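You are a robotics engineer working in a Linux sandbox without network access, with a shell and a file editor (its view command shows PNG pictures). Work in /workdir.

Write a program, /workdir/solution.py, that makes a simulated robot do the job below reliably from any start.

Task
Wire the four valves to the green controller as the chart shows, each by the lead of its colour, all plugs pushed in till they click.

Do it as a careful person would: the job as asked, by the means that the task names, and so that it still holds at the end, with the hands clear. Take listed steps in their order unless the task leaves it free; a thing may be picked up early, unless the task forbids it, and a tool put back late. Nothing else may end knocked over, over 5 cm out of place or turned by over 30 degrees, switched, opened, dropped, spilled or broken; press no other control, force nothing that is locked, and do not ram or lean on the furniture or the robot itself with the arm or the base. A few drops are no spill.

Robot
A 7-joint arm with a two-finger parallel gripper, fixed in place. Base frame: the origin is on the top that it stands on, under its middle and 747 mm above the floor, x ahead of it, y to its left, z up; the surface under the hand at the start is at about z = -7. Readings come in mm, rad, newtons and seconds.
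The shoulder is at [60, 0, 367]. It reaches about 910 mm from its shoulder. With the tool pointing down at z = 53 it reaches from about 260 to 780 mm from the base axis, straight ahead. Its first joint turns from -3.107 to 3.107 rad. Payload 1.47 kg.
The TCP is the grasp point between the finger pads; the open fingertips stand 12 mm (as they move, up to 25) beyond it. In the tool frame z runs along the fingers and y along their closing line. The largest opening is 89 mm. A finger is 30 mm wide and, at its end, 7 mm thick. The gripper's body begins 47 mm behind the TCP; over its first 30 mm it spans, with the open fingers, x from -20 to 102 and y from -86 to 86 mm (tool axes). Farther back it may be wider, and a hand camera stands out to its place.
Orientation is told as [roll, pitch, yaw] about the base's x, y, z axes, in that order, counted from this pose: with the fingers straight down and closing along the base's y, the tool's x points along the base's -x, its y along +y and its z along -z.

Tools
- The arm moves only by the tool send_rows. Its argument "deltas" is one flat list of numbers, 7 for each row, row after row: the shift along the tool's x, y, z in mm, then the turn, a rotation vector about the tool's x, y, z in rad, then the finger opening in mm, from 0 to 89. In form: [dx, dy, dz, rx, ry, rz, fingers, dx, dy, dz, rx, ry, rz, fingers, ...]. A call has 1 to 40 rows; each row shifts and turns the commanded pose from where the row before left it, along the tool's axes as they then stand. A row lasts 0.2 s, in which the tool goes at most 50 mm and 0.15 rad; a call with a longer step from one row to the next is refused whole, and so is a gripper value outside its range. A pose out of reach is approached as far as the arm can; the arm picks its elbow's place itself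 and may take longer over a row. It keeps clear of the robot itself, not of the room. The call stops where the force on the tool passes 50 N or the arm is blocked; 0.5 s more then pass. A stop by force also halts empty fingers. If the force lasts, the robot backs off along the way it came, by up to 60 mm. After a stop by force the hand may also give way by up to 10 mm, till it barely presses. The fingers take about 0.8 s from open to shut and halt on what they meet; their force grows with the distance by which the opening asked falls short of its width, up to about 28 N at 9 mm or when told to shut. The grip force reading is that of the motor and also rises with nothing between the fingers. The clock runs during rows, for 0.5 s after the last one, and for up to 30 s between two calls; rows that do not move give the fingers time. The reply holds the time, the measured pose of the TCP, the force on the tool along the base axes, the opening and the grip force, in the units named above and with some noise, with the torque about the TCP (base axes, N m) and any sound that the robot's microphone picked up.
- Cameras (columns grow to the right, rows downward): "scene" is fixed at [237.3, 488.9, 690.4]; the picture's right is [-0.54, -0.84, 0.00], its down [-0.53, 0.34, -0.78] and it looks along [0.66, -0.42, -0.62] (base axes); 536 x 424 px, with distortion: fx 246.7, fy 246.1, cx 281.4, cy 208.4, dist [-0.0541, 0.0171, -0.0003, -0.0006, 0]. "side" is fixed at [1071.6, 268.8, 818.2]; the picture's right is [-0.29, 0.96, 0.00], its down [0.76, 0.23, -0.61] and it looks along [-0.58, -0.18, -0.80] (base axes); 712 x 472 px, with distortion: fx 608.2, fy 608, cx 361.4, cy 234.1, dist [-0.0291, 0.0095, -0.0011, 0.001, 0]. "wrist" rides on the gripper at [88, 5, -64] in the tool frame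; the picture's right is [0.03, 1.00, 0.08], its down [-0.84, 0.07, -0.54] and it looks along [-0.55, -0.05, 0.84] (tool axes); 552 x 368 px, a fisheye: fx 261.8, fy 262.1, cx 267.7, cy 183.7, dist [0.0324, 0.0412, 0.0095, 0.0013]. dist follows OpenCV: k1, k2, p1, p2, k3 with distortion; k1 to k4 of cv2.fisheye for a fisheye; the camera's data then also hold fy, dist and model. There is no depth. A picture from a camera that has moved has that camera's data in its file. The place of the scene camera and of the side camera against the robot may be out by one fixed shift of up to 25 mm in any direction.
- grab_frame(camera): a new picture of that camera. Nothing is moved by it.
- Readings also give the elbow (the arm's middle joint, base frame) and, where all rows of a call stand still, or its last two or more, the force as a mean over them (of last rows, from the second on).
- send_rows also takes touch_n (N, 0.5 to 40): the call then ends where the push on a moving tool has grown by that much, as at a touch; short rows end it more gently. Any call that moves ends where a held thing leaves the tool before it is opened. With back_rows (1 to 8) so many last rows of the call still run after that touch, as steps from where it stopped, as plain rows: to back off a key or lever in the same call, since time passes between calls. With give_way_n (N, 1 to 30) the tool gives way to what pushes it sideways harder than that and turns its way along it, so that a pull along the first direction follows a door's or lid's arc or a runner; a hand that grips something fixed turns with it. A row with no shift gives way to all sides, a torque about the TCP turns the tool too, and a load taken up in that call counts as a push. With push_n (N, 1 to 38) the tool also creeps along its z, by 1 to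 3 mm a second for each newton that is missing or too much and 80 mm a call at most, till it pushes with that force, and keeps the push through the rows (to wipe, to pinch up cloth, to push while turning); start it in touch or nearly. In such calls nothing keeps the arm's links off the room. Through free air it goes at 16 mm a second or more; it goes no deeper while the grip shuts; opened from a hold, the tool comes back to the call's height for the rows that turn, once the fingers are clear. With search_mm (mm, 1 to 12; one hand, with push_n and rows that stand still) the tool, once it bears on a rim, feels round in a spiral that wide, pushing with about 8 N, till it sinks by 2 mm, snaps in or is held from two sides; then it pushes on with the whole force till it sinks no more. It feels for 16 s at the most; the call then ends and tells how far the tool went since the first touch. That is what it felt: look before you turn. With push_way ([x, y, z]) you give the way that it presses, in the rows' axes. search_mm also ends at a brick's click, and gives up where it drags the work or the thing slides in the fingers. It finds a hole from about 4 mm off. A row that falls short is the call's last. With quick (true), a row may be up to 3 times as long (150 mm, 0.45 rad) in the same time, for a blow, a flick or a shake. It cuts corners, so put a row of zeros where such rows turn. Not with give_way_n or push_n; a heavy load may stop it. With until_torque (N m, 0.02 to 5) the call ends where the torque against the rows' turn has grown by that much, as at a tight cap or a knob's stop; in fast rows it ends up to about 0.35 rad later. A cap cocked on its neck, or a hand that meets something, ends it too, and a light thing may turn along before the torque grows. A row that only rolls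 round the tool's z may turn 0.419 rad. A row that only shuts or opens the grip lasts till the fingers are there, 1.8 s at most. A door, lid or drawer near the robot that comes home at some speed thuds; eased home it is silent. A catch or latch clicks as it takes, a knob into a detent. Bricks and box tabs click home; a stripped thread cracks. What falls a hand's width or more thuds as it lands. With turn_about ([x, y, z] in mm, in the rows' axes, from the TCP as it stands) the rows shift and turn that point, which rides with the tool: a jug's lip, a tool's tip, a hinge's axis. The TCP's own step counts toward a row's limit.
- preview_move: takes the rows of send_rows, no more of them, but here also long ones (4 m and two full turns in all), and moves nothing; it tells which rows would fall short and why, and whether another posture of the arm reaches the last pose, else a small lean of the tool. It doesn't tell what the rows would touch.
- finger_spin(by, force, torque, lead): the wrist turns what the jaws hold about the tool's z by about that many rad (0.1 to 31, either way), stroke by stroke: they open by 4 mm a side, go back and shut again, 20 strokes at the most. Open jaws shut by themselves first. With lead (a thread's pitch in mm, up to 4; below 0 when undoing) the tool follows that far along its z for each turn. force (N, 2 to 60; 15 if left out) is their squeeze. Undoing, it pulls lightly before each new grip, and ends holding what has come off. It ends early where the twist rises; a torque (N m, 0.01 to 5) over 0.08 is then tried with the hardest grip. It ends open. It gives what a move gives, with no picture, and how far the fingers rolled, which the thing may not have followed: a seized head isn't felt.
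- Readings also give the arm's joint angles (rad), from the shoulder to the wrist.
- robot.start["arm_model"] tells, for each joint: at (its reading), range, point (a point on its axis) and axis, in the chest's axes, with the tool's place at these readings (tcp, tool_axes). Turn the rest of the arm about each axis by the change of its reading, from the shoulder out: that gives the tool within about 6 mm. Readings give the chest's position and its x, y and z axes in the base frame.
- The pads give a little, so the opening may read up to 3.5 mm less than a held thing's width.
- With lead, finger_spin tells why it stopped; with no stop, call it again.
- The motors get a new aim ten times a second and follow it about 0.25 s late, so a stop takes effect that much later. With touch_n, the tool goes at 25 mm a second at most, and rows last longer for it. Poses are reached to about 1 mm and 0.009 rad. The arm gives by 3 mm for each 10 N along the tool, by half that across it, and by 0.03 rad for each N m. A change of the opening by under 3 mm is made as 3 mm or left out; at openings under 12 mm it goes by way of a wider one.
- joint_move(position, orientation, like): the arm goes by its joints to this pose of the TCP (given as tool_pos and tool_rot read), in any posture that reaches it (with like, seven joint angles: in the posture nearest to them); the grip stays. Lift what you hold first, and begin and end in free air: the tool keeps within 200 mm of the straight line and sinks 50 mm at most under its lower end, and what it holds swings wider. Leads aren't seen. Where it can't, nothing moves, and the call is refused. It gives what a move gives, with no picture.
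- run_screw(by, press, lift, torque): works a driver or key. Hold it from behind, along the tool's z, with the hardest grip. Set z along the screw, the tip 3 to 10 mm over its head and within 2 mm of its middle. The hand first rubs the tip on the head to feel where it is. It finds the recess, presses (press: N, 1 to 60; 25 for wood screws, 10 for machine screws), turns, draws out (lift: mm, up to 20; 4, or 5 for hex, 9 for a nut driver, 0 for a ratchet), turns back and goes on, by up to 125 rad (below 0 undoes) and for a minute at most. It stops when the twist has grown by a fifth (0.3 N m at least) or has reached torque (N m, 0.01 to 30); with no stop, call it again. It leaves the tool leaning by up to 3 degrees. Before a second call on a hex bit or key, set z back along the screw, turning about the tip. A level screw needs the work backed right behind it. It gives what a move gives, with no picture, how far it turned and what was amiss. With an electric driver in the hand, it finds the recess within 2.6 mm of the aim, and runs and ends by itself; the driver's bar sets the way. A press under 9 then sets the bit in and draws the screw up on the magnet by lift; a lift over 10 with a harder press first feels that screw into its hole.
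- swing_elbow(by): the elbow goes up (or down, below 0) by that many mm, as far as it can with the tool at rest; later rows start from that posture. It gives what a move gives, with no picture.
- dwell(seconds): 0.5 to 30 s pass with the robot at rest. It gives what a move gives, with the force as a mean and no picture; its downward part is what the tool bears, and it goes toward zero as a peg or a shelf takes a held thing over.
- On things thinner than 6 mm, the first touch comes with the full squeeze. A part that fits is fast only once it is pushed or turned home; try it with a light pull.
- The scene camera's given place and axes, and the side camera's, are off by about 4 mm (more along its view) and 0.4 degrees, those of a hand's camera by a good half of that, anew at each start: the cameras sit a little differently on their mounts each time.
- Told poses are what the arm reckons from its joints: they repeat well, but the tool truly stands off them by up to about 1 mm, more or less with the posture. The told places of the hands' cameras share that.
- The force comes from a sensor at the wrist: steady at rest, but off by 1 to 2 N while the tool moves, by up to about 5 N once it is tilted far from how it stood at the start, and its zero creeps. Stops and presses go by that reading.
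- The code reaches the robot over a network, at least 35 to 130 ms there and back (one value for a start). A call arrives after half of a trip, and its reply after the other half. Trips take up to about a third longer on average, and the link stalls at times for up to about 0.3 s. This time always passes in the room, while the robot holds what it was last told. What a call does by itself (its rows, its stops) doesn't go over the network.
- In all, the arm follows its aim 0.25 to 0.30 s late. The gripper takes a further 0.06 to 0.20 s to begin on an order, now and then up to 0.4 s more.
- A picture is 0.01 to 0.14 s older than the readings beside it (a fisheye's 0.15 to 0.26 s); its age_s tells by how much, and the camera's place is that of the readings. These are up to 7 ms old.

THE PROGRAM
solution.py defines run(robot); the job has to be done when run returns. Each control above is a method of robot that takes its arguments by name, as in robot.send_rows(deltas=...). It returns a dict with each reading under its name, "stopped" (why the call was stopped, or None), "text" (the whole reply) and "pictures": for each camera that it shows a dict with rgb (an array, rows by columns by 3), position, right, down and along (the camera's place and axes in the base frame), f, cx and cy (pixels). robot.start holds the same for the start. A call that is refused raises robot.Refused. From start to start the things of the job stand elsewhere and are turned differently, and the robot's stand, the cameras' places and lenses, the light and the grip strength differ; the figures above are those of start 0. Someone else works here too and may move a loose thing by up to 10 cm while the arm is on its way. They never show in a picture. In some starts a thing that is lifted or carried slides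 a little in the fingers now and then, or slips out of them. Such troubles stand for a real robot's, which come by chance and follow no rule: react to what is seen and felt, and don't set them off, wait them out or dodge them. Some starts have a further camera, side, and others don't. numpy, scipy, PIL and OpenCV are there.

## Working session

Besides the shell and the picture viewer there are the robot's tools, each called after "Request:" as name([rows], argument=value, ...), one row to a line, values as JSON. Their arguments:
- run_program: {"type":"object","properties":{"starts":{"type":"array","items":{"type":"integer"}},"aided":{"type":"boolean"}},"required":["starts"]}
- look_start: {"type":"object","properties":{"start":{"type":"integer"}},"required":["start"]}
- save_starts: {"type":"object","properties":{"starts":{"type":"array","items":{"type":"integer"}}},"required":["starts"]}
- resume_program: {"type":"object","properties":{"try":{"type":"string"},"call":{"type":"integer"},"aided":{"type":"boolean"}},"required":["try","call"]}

Start 0 reads:
time_s: 0.0
tool_pos: [454.5, -88.3, 332.0]
tool_rot: [0.0, 0.0, 0.002]
ft_force: [0.0, 0.0, 0.0]
wrist_torque: [0.0, 0.0, 0.0]
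gripper_width: 88.8
gripper_force: 0.1
joint angles: [-1.768, -0.939, 1.171, 2.187, 0.841, 1.485, 2.225]
elbow: [151.1, 211.2, 556.0]
chest position: [-0.1, -0.1, 367.2]
chest axes: [[1.0, 0.0002, 0.0], [-0.0002, 1.0, 0.0], [0.0, 0.0, 1.0]]
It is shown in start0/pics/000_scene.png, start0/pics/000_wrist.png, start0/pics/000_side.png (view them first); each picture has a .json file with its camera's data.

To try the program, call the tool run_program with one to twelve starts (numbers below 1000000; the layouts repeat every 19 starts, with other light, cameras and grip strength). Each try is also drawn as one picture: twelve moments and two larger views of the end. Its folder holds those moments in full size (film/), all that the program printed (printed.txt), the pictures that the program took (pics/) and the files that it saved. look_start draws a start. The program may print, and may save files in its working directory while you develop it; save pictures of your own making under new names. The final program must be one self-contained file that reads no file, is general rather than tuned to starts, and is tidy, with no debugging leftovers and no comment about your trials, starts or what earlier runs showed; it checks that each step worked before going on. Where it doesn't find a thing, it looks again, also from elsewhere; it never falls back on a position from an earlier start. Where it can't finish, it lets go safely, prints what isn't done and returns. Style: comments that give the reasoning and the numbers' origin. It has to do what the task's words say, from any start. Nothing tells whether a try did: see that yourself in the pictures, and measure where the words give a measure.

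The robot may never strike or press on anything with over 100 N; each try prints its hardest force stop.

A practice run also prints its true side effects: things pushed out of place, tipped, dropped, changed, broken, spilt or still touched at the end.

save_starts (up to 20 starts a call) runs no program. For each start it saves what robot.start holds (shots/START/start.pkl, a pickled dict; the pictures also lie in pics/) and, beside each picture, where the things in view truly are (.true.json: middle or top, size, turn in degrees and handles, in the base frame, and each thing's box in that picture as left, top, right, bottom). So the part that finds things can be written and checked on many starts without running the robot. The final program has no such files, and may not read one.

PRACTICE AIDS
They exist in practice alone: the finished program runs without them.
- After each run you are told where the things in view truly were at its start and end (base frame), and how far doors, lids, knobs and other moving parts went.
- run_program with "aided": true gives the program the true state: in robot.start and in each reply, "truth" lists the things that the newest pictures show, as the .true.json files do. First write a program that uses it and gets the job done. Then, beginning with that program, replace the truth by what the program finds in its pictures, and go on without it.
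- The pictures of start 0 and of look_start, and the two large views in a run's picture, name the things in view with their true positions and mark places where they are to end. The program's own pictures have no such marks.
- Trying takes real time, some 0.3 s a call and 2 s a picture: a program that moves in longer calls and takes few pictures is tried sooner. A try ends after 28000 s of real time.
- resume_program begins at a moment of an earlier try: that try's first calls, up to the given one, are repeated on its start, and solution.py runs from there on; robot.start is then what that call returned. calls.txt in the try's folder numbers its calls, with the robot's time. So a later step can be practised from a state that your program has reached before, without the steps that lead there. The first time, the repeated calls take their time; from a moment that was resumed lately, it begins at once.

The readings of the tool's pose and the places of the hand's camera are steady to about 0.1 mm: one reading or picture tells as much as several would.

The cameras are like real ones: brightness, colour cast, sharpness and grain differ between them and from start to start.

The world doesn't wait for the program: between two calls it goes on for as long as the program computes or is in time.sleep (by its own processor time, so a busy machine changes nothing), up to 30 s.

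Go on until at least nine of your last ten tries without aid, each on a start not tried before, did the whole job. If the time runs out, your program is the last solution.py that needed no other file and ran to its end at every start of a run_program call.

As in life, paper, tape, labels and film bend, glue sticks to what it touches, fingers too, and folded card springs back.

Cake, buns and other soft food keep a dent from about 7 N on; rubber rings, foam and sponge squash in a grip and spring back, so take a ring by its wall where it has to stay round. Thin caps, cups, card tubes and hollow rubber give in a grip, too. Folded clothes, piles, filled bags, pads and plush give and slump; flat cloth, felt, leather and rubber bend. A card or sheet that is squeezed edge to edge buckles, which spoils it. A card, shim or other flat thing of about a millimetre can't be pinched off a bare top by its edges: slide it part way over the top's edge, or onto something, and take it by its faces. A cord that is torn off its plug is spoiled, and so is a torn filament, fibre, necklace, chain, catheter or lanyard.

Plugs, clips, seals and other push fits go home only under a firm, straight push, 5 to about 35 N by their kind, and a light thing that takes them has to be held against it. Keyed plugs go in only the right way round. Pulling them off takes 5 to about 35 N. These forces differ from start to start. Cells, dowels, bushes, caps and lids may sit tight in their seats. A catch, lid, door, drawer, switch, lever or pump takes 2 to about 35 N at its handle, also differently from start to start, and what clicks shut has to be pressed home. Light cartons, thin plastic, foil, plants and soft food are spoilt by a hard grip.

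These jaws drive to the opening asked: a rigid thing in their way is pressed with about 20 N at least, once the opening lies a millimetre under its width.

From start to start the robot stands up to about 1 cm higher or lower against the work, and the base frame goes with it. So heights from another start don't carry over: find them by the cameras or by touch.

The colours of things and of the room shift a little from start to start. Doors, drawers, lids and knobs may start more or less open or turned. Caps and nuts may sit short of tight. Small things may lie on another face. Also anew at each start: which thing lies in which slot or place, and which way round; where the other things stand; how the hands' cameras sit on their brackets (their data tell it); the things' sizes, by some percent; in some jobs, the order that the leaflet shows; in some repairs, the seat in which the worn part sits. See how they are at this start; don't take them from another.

```bash
cd /workdir; ls -laR . | head -50; cat start0/pics/*.json; nproc; free -g; python -V
```

```text
.:
total 16
drwxr-xr-x  4 agent agent 4096 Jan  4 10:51 .
drwxr-xr-x 22 root  root  4096 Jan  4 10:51 ..
drwxr-xr-x  2 agent agent 4096 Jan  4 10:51 pics
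drwxr-xr-x  3 agent agent 4096 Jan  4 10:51 start0

./pics:
total 8
drwxr-xr-x 2 agent agent 4096 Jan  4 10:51 .
drwxr-xr-x 4 agent agent 4096 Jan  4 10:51 ..

./start0:
total 12
drwxr-xr-x 3 agent agent 4096 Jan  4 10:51 .
drwxr-xr-x 4 agent agent 4096 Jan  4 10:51 ..
drwxr-xr-x 2 agent agent 4096 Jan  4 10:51 pics

./start0/pics:
total 1128
drwxr-xr-x 2 agent agent   4096 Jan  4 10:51 .
drwxr-xr-x 3 agent agent   4096 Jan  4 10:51 ..
-rw-r--r-- 1 agent agent    274 Jan  1  1970 000_scene.json
-rw-r--r-- 1 agent agent 332161 Jan  1  1970 000_scene.png
-rw-r--r-- 1 agent agent    273 Jan  1  1970 000_side.json
-rw-r--r-- 1 agent agent 514878 Jan  1  1970 000_side.png
-rw-r--r-- 1 agent agent    271 Jan  1  1970 000_wrist.json
-rw-r--r-- 1 agent agent 279240 Jan  1  1970 000_wrist.png
{"position": [237.3, 488.9, 690.4], "right": [-0.5382, -0.8428, 0.0], "down": [-0.5251, 0.3354, -0.7822], "along": [0.6592, -0.421, -0.6231], "f": 246.7, "cx": 281.4, "cy": 208.4, "fy": 246.1, "dist": [-0.0541, 0.0171, -0.0003, -0.0006, 0], "model": "radial", "age_s": 0.11}{"position": [1071.6, 268.8, 818.2], "right": [-0.2923, 0.9563, 0.0], "down": [0.7611, 0.2326, -0.6055], "along": [-0.5791, -0.177, -0.7958], "f": 608.2, "cx": 361.4, "cy": 234.1, "fy": 608.0, "dist": [-0.0291, 0.0095, -0.0011, 0.001, 0], "model": "radial", "age_s": 0.128}{"position": [365.1, -83.4, 396.9], "right": [-0.0277, 0.9963, -0.0813], "down": [0.8361, 0.0676, 0.5443], "along": [0.5477, -0.0529, -0.835], "f": 261.8, "cx": 267.7, "cy": 183.7, "fy": 262.1, "dist": [0.0324, 0.0412, 0.0095, 0.0013], "model": "fisheye", "age_s": 0.167}2
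               total        used        free      shared  buff/cache   available
Mem:               3           0           3           0           0           3
Swap:              0           0           0
Python 3.13.15
```

View /workdir/start0/pics/000_scene.png

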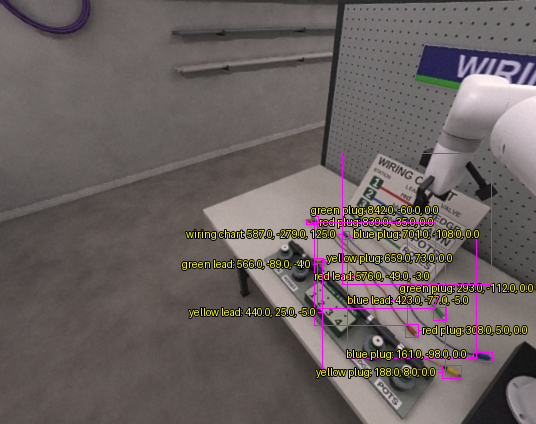

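View /workdir/start0/pics/000_wrist.png

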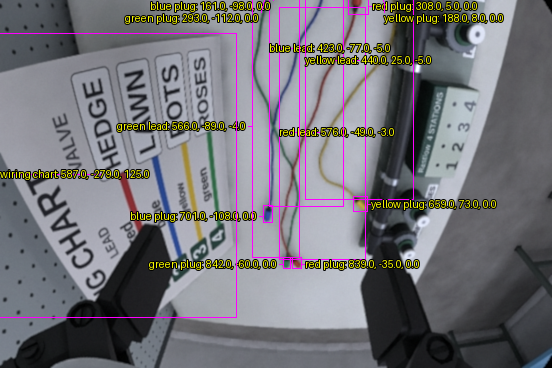

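View /workdir/start0/pics/000_side.png

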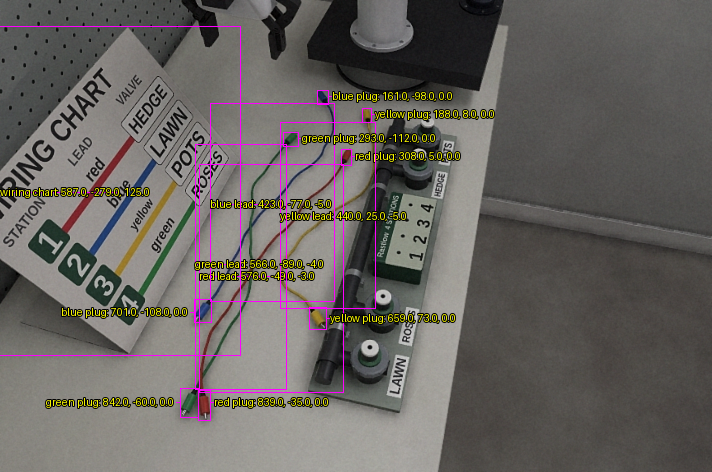

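Request:
save_starts(starts=[0,1,2,3,4,5,6,7,8,9,10,11,12,13,14,15,16,17,18,19])

```text
shots/0: start.pkl, pics/000_scene.true.json, pics/000_wrist.true.json, pics/000_side.true.json
shots/1: start.pkl, pics/000_scene.true.json, pics/000_wrist.true.json, pics/000_side.true.json
shots/2: start.pkl, pics/000_scene.true.json, pics/000_wrist.true.json, pics/000_side.true.json
shots/3: start.pkl, pics/000_scene.true.json, pics/000_wrist.true.json, pics/000_side.true.json
shots/4: start.pkl, pics/000_scene.true.json, pics/000_wrist.true.json, pics/000_side.true.json
shots/5: start.pkl, pics/000_scene.true.json, pics/000_wrist.true.json, pics/000_side.true.json
shots/6: start.pkl, pics/000_scene.true.json, pics/000_wrist.true.json, pics/000_side.true.json
shots/7: start.pkl, pics/000_scene.true.json, pics/000_wrist.true.json, pics/000_side.true.json
shots/8: start.pkl, pics/000_scene.true.json, pics/000_wrist.true.json, pics/000_side.true.json
shots/9: start.pkl, pics/000_scene.true.json, pics/000_wrist.true.json, pics/000_side.true.json
shots/10: start.pkl, pics/000_scene.true.json, pics/000_wrist.true.json, pics/000_side.true.json
shots/11: start.pkl, pics/000_scene.true.json, pics/000_wrist.true.json, pics/000_side.true.json
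shots/12: start.pkl, pics/000_scene.true.json, pics/000_wrist.true.json, pics/000_side.true.json
shots/13: start.pkl, pics/000_scene.true.json, pics/000_wrist.true.json, pics/000_side.true.json
shots/14: start.pkl, pics/000_scene.true.json, pics/000_wrist.true.json, pics/000_side.true.json
start 15: the simulator could not run this start; take another
shots/16: start.pkl, pics/000_scene.true.json, pics/000_wrist.true.json, pics/000_side.true.json
shots/17: start.pkl, pics/000_scene.true.json, pics/000_wrist.true.json, pics/000_side.true.json
shots/18: start.pkl, pics/000_scene.true.json, pics/000_wrist.true.json, pics/000_side.true.json
shots/19: start.pkl, pics/000_scene.true.json, pics/000_wrist.true.json, pics/000_side.true.json
```

```bash
cd /workdir; ls shots/0 shots/0/pics; cat shots/0/pics/000_side.true.json; echo; python -c "
import pickle
s=pickle.load(open('shots/0/start.pkl','rb'))
for k,v in s.items():
    if k=='pictures':
        for c,p in v.items(): print(c,{a:(b if a!='rgb' else b.shape) for a,b in p.items()})
    else: print(k,v)
"; pip list 2>/dev/null; fc-list | head -20
```

```text
shots/0:
pics
start.pkl

shots/0/pics:
000_scene.json
000_scene.png
000_scene.true.json
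000_side.json
000_side.png
000_side.true.json
000_wrist.json
000_wrist.png
000_wrist.true.json
{"time_s": 0.0, "things": [{"name": "red lead", "centre": [576.0, -49.0, -3.0], "corners": [[815.0, -51.0, 1.0], [818.0, -48.0, 1.0], [332.0, 3.0, 0.0], [332.0, 3.0, 0.0]], "top_z": 1.0, "box": [199, 164, 343, 392]}, {"name": "red plug", "centre": [839.0, -35.0, 0.0], "size": [14.0, 14.0, 33.0], "yaw": -64.0, "tilt": 88, "foot_top_z": [-9.0, 10.0], "box": [198, 390, 210, 420]}, {"name": "red plug", "centre": [308.0, 5.0, 0.0], "size": [14.0, 14.0, 33.0], "yaw": 86.0, "tilt": 90, "foot_top_z": [-9.0, 8.0], "box": [341, 149, 351, 165]}, {"name": "blue lead", "centre": [423.0, -77.0, -5.0], "corners": [[677.0, -104.0, 0.0], [677.0, -104.0, 0.0], [192.0, -68.0, -3.0], [178.0, -81.0, 0.0]], "top_z": 0.0, "box": [210, 103, 334, 301]}, {"name": "blue plug", "centre": [701.0, -108.0, 0.0], "size": [14.0, 14.0, 33.0], "yaw": -100.0, "tilt": 90, "foot_top_z": [-7.0, 7.0], "box": [194, 299, 211, 322]}, {"name": "blue plug", "centre": [161.0, -98.0, 0.0], "size": [14.0, 14.0, 33.0], "yaw": 141.0, "tilt": 90, "foot_top_z": [-7.0, 7.0], "box": [317, 90, 328, 104]}, {"name": "yellow lead", "centre": [440.0, 25.0, -5.0], "corners": [[609.0, -7.0, -5.0], [643.0, 55.0, 0.0], [209.0, 18.0, 0.0], [209.0, 18.0, 0.0]], "top_z": 0.0, "box": [280, 122, 375, 308]}, {"name": "yellow plug", "centre": [659.0, 73.0, 0.0], "size": [14.0, 14.0, 33.0], "yaw": -41.0, "tilt": 90, "foot_top_z": [-8.0, 7.0], "box": [309, 307, 326, 329]}, {"name": "yellow plug", "centre": [188.0, 8.0, 0.0], "size": [14.0, 14.0, 33.0], "yaw": 117.0, "tilt": 90, "foot_top_z": [-7.0, 7.0], "box": [362, 108, 371, 122]}, {"name": "green lead", "centre": [566.0, -89.0, -4.0], "corners": [[316.0, -117.0, 0.0], [818.0, -60.0, 0.0], [818.0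, -60.0, 0.0], [316.0, -117.0, 0.0]], "top_z": 0.0, "box": [195, 144, 286, 389]}, {"name": "green plug", "centre": [842.0, -60.0, 0.0], "size": [14.0, 14.0, 33.0], "yaw": -26.0, "tilt": 90, "foot_top_z": [-7.0, 7.0], "box": [180, 388, 198, 417]}, {"name": "green plug", "centre": [293.0, -112.0, 0.0], "size": [14.0, 14.0, 33.0], "yaw": -104.0, "tilt": 90, "foot_top_z": [-7.0, 7.0], "box": [283, 132, 298, 146]}, {"name": "wiring chart", "centre": [587.0, -279.0, 125.0], "size": [417.0, 191.0, 264.0], "yaw": -179.0, "tilt": 0, "foot_top_z": [-7.0, 256.0], "box": [-1, 26, 240, 355]}]}
stopped None
text time_s: 0.0
tool_pos: [454.5, -88.3, 332.0]
tool_rot: [0.0, 0.0, 0.002]
ft_force: [0.0, 0.0, 0.0]
wrist_torque: [0.0, 0.0, 0.0]
gripper_width: 88.8
gripper_force: 0.1
joint angles: [-1.768, -0.939, 1.171, 2.187, 0.841, 1.485, 2.225]
elbow: [151.1, 211.2, 556.0]
chest position: [-0.1, -0.1, 367.2]
chest axes: [[1.0, 0.0002, 0.0], [-0.0002, 1.0, 0.0], [0.0, 0.0, 1.0]]
time_s 0.0
tool_pos [454.5, -88.3, 332.0]
tool_rot [0.0, 0.0, 0.002]
ft_force [0.0, 0.0, 0.0]
wrist_torque [0.0, 0.0, 0.0]
gripper_width 88.8
gripper_force 0.1
joint angles [-1.768, -0.939, 1.171, 2.187, 0.841, 1.485, 2.225]
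elbow [151.1, 211.2, 556.0]
chest position [-0.1, -0.1, 367.2]
chest axes [[1.0, 0.0002, 0.0], [-0.0002, 1.0, 0.0], [0.0, 0.0, 1.0]]
scene {'position': array([237.3, 488.9, 690.4]), 'right': array([-0.5382, -0.8428,  0.    ]), 'down': array([-0.5251,  0.3354, -0.7822]), 'along': array([ 0.6592, -0.421 , -0.6231]), 'f': 246.7, 'cx': 281.4, 'cy': 208.4, 'fy': 246.1, 'dist': array([-0.0541,  0.0171, -0.0003, -0.0006,  0.    ]), 'model': 'radial', 'age_s': 0.11, 'rgb': (424, 536, 3)}
wrist {'position': array([365.1, -83.4, 396.9]), 'right': array([-0.0277,  0.9963, -0.0813]), 'down': array([0.8361, 0.0676, 0.5443]), 'along': array([ 0.5477, -0.0529, -0.835 ]), 'f': 261.8, 'cx': 267.7, 'cy': 183.7, 'fy': 262.1, 'dist': array([0.0324, 0.0412, 0.0095, 0.0013]), 'model': 'fisheye', 'age_s': 0.167, 'rgb': (368, 552, 3)}
side {'position': array([1071.6,  268.8,  818.2]), 'right': array([-0.2923,  0.9563,  0.    ]), 'down': array([ 0.7611,  0.2326, -0.6055]), 'along': array([-0.5791, -0.177 , -0.7958]), 'f': 608.2, 'cx': 361.4, 'cy': 234.1, 'fy': 608.0, 'dist': array([-0.0291,  0.0095, -0.0011,  0.001 ,  0.    ]), 'model': 'radial', 'age_s': 0.128, 'rgb': (472, 712, 3)}
arm_model {'at': [-1.76854, -0.93951, 1.17024, 2.18777, 0.84177, 1.48545, 2.22547], 'range': [[-3.05433, 3.05433], [-2.02458, 2.05949], [-3.05433, 3.05433], [-0.05236, 3.15905], [-3.05433, 3.05433], [-1.65806, 3.10669], [-3.05433, 3.05433]], 'point': [[60.0, 0.0, 0.0], [60.0, 0.0, 0.0], [106.5, 231.9, 173.0], [151.5, 210.6, 189.5], [408.2, -28.0, 211.9], [408.2, -28.0, 211.9], [454.5, -88.3, 114.9]], 'axis': [[0.0, 0.0, 1.0], [0.9805, -0.1965, 0.0], [0.1586, 0.7915, 0.5902], [0.4891, 0.4563, -0.7434], [0.6078, -0.7895, -0.0847], [0.7924, 0.61, -0.0003], [0.0, -0.0006, -1.0]], 'slides': [False, False, False, False, False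, False, False], 'tcp': [454.5, -88.4, -34.9], 'tool_axes': [[-1.0, -0.0014, 0.0], [-0.0014, 1.0, -0.0006], [0.0, -0.0006, -1.0]]}bash: fc-list: command not found
```

```bash
cd /workdir; python -c "
import cv2,numpy,scipy,PIL;print(cv2.__version__,numpy.__version__,scipy.__version__,PIL.__version__)
import importlib
for m in ['torch','sklearn','matplotlib','skimage','mujoco','numba']:
    try: importlib.import_module(m); print(m,'ok')
    except Exception as e: print(m,'no')
"; which gcc g++ cc; python - <<'E'
import pickle,glob,numpy as np,cv2,json
ids=[i for i in range(20) if i!=15]
for cam in ['scene','side','wrist']:
    ims=[]
    for i in ids:
        s=pickle.load(open(f'shots/{i}/start.pkl','rb'))
        if cam not in s['pictures']: print(i,'no',cam); continue
        p=s['pictures'][cam]
        print(i,cam,p['rgb'].shape,p['position'],p['along'],p['f'],p['model'],s['tool_pos'] if cam=='wrist' else '')
        im=cv2.resize(p['rgb'][:,:,::-1],(640,440),interpolation=cv2.INTER_CUBIC).copy()
        cv2.putText(im,str(i),(5,25),0,0.9,(0,255,255),2)
        ims.append(im)
    for k in range(0,len(ims),9):
        c=ims[k:k+9]
        while len(c)<9: c.append(np.zeros_like(ims[0]))
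        cv2.imwrite(f'/tmp/m_{cam}_{k//9}.png',np.vstack([np.hstack(c[r*3:r*3+3]) for r in range(3)]))
E
```

```text
4.12.0 2.3.5 1.16.1 12.3.0
torch no
sklearn no
matplotlib no
skimage no
mujoco ok
numba no
0 scene (424, 536, 3) [237.3 488.9 690.4] [ 0.6592 -0.421  -0.6231] 246.7 radial 
1 scene (424, 536, 3) [ 57.1 481.5 534.1] [ 0.2714 -0.7066 -0.6535] 288.4 radial 
2 scene (424, 536, 3) [226.7 483.9 690.9] [ 0.2529 -0.6126 -0.7488] 273.4 radial 
3 scene (424, 536, 3) [233.3 486.9 690.5] [ 0.5064 -0.5001 -0.7025] 309.2 radial 
4 scene (424, 536, 3) [233.3 485.2 690. ] [ 0.5075 -0.5667 -0.6491] 280.2 radial 
5 scene (424, 536, 3) [399.8 631.9 694.6] [-0.0095 -0.6929 -0.721 ] 246.5 radial 
6 scene (424, 536, 3) [392.6 490.  687.4] [-0.2816 -0.3798 -0.8812] 238.4 radial 
7 scene (424, 536, 3) [406.  487.7 689.1] [ 0.2294 -0.4669 -0.854 ] 216.9 radial 
8 scene (424, 536, 3) [393.2 486.5 691.3] [-0.2582 -0.516  -0.8167] 224.1 radial 
9 scene (424, 536, 3) [402.3 479.3 689.2] [ 0.0857 -0.7869 -0.6111] 288.0 radial 
10 scene (424, 536, 3) [234.3 489.3 687.4] [ 0.5458 -0.409  -0.7313] 291.3 radial 
11 scene (424, 536, 3) [231.7 482.7 695.5] [ 0.4472 -0.6566 -0.6074] 227.9 radial 
12 scene (424, 536, 3) [224.7 477.7 536.5] [ 0.1768 -0.8504 -0.4955] 265.5 radial 
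13 scene (424, 536, 3) [229.1 490.1 691.3] [ 0.3468 -0.3768 -0.8589] 256.8 radial 
14 scene (424, 536, 3) [401.3 476.3 538. ] [ 0.0463 -0.9031 -0.4268] 299.6 radial 
16 scene (424, 536, 3) [395.4 486.2 683.1] [-0.1744 -0.5277 -0.8313] 310.6 radial 
17 scene (424, 536, 3) [227.5 483.3 529. ] [ 0.2862 -0.6359 -0.7168] 234.9 radial 
18 scene (424, 536, 3) [221.3 482.5 688.8] [ 0.0478 -0.6692 -0.7415] 276.5 radial 
19 scene (424, 536, 3) [405.3 630.5 689.9] [ 0.2033 -0.7411 -0.6399] 311.2 radial 
0 side (472, 712, 3) [1071.6  268.8  818.2] [-0.5791 -0.177  -0.7958] 608.2 radial 
1 side (472, 712, 3) [1366.5  700.9  859.2] [-0.6709 -0.4604 -0.5814] 640.6 radial 
2 side (472, 712, 3) [146.8 475.9 833. ] [ 0.414  -0.4973 -0.7624] 666.6 radial 
3 side (472, 712, 3) [-29.9 461.8 732.9] [ 0.5826 -0.384  -0.7163] 640.6 radial 
4 side (472, 712, 3) [897.5 530.1 850.2] [-0.396  -0.5374 -0.7446] 634.3 radial 
5 side (472, 712, 3) [ 804.  -126.9 1024.2] [-0.2789  0.1298 -0.9515] 566.2 radial 
6 side (472, 712, 3) [1097.2  451.7  744.3] [-0.6164 -0.4484 -0.6473] 647.0 radial 
7 side (472, 712, 3) [943.4 401.1 883.4] [-0.4889 -0.2482 -0.8363] 559.0 radial 
8 side (472, 712, 3) [1467.9  165.7  917.1] [-0.7291 -0.0761 -0.6801] 647.0 radial 
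9 side (472, 712, 3) [1070.4  509.6  802.3] [-0.5927 -0.346  -0.7273] 567.2 radial 
10 side (472, 712, 3) [1129.   356.  1159.4] [-0.4993 -0.2647 -0.825 ] 647.0 radial 
11 side (472, 712, 3) [1042.5  489.4  727. ] [-0.5594 -0.5068 -0.6559] 653.5 radial 
12 side (472, 712, 3) [1042.8 1044.5  826.8] [-0.4057 -0.746  -0.5281] 640.6 radial 
13 side (472, 712, 3) [1154.   212.5  743. ] [-0.6639 -0.1152 -0.7389] 602.2 radial 
14 side (472, 712, 3) [1286.4  424.5  314.4] [-0.879  -0.4334 -0.1985] 647.0 radial 
16 side (472, 712, 3) [937.7 494.5 799.8] [-0.4744 -0.4474 -0.7582] 673.3 radial 
17 side (472, 712, 3) [1312.7  305.4  326.3] [-0.928  -0.2941 -0.2289] 643.4 radial 
18 side (472, 712, 3) [1061.4  452.   802.9] [-0.5481 -0.3339 -0.7669] 613.3 radial 
19 side (472, 712, 3) [1174.4  363.6  666.1] [-0.7174 -0.294  -0.6316] 645.2 radial 
0 wrist (368, 552, 3) [365.1 -83.4 396.9] [ 0.5477 -0.0529 -0.835 ] 261.8 fisheye [454.5, -88.3, 332.0]
1 wrist (368, 552, 3) [333.3 329.7 380. ] [ 0.5607  0.0683 -0.8253] 286.1 fisheye [422.7, 325.8, 312.3]
2 wrist (368, 552, 3) [ 191.4 -242.8  346. ] [ 0.4871 -0.0247 -0.873 ] 271.3 fisheye [278.5, -239.4, 279.8]
3 wrist (368, 552, 3) [346.4  -5.5 379.4] [ 0.5057 -0.0699 -0.8599] 275.0 fisheye [432.0, -2.3, 311.6]
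4 wrist (368, 552, 3) [364.9 -86.4 397.7] [ 0.5812 -0.027  -0.8133] 262.7 fisheye [455.2, -84.1, 328.6]
5 wrist (368, 552, 3) [429.1  98.7 330.8] [ 0.5476 -0.0572 -0.8348] 264.1 fisheye [519.0, 96.5, 264.7]
6 wrist (368, 552, 3) [374.1  64.8 370.4] [ 0.5066  0.0263 -0.8618] 254.3 fisheye [458.1, 66.7, 305.8]
7 wrist (368, 552, 3) [162.4 299.4 396.5] [ 0.5129  0.0655 -0.8559] 282.5 fisheye [255.2, 294.0, 325.6]
8 wrist (368, 552, 3) [ 344.  -165.9  395.6] [ 0.5853  0.0227 -0.8105] 261.3 fisheye [432.3, -164.2, 331.4]
9 wrist (368, 552, 3) [ 366.2 -105.3  418.6] [ 0.5011  0.0355 -0.8646] 281.9 fisheye [452.1, -101.4, 352.0]
10 wrist (368, 552, 3) [ 252.8 -243.8  380.2] [ 0.4828  0.067  -0.8732] 260.1 fisheye [342.0, -249.0, 313.3]
11 wrist (368, 552, 3) [ 402.6 -199.6  356.3] [ 0.5761 -0.0019 -0.8174] 263.0 fisheye [495.8, -199.0, 287.4]
12 wrist (368, 552, 3) [270.  104.1 422.2] [ 0.5523  0.0347 -0.833 ] 291.3 fisheye [358.2, 102.4, 357.8]
13 wrist (368, 552, 3) [352.  129.4 377.2] [ 0.5432  0.0287 -0.8391] 270.5 fisheye [446.1, 124.2, 310.0]
14 wrist (368, 552, 3) [ 276.9 -271.4  357.8] [ 0.5108 -0.0098 -0.8597] 261.7 fisheye [363.7, -274.5, 293.0]
16 wrist (368, 552, 3) [371.9 -43.9 341.5] [ 0.5022 -0.0624 -0.8625] 266.9 fisheye [460.4, -49.6, 274.0]
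17 wrist (368, 552, 3) [361.4  69.7 361.6] [ 0.4775  0.0325 -0.8781] 271.2 fisheye [456.5, 75.5, 293.0]
18 wrist (368, 552, 3) [370.7 -45.  383. ] [ 0.5791  0.0224 -0.8149] 268.5 fisheye [461.1, -40.9, 318.9]
19 wrist (368, 552, 3) [352.1 143.6 352.7] [ 0.5202  0.0463 -0.8528] 260.4 fisheye [441.6, 139.1, 287.2]which: no gcc in (/usr/local/sbin:/usr/local/bin:/usr/sbin:/usr/bin:/sbin:/bin)
which: no g++ in (/usr/local/sbin:/usr/local/bin:/usr/sbin:/usr/bin:/sbin:/bin)
which: no cc in (/usr/local/sbin:/usr/local/bin:/usr/sbin:/usr/bin:/sbin:/bin)
```

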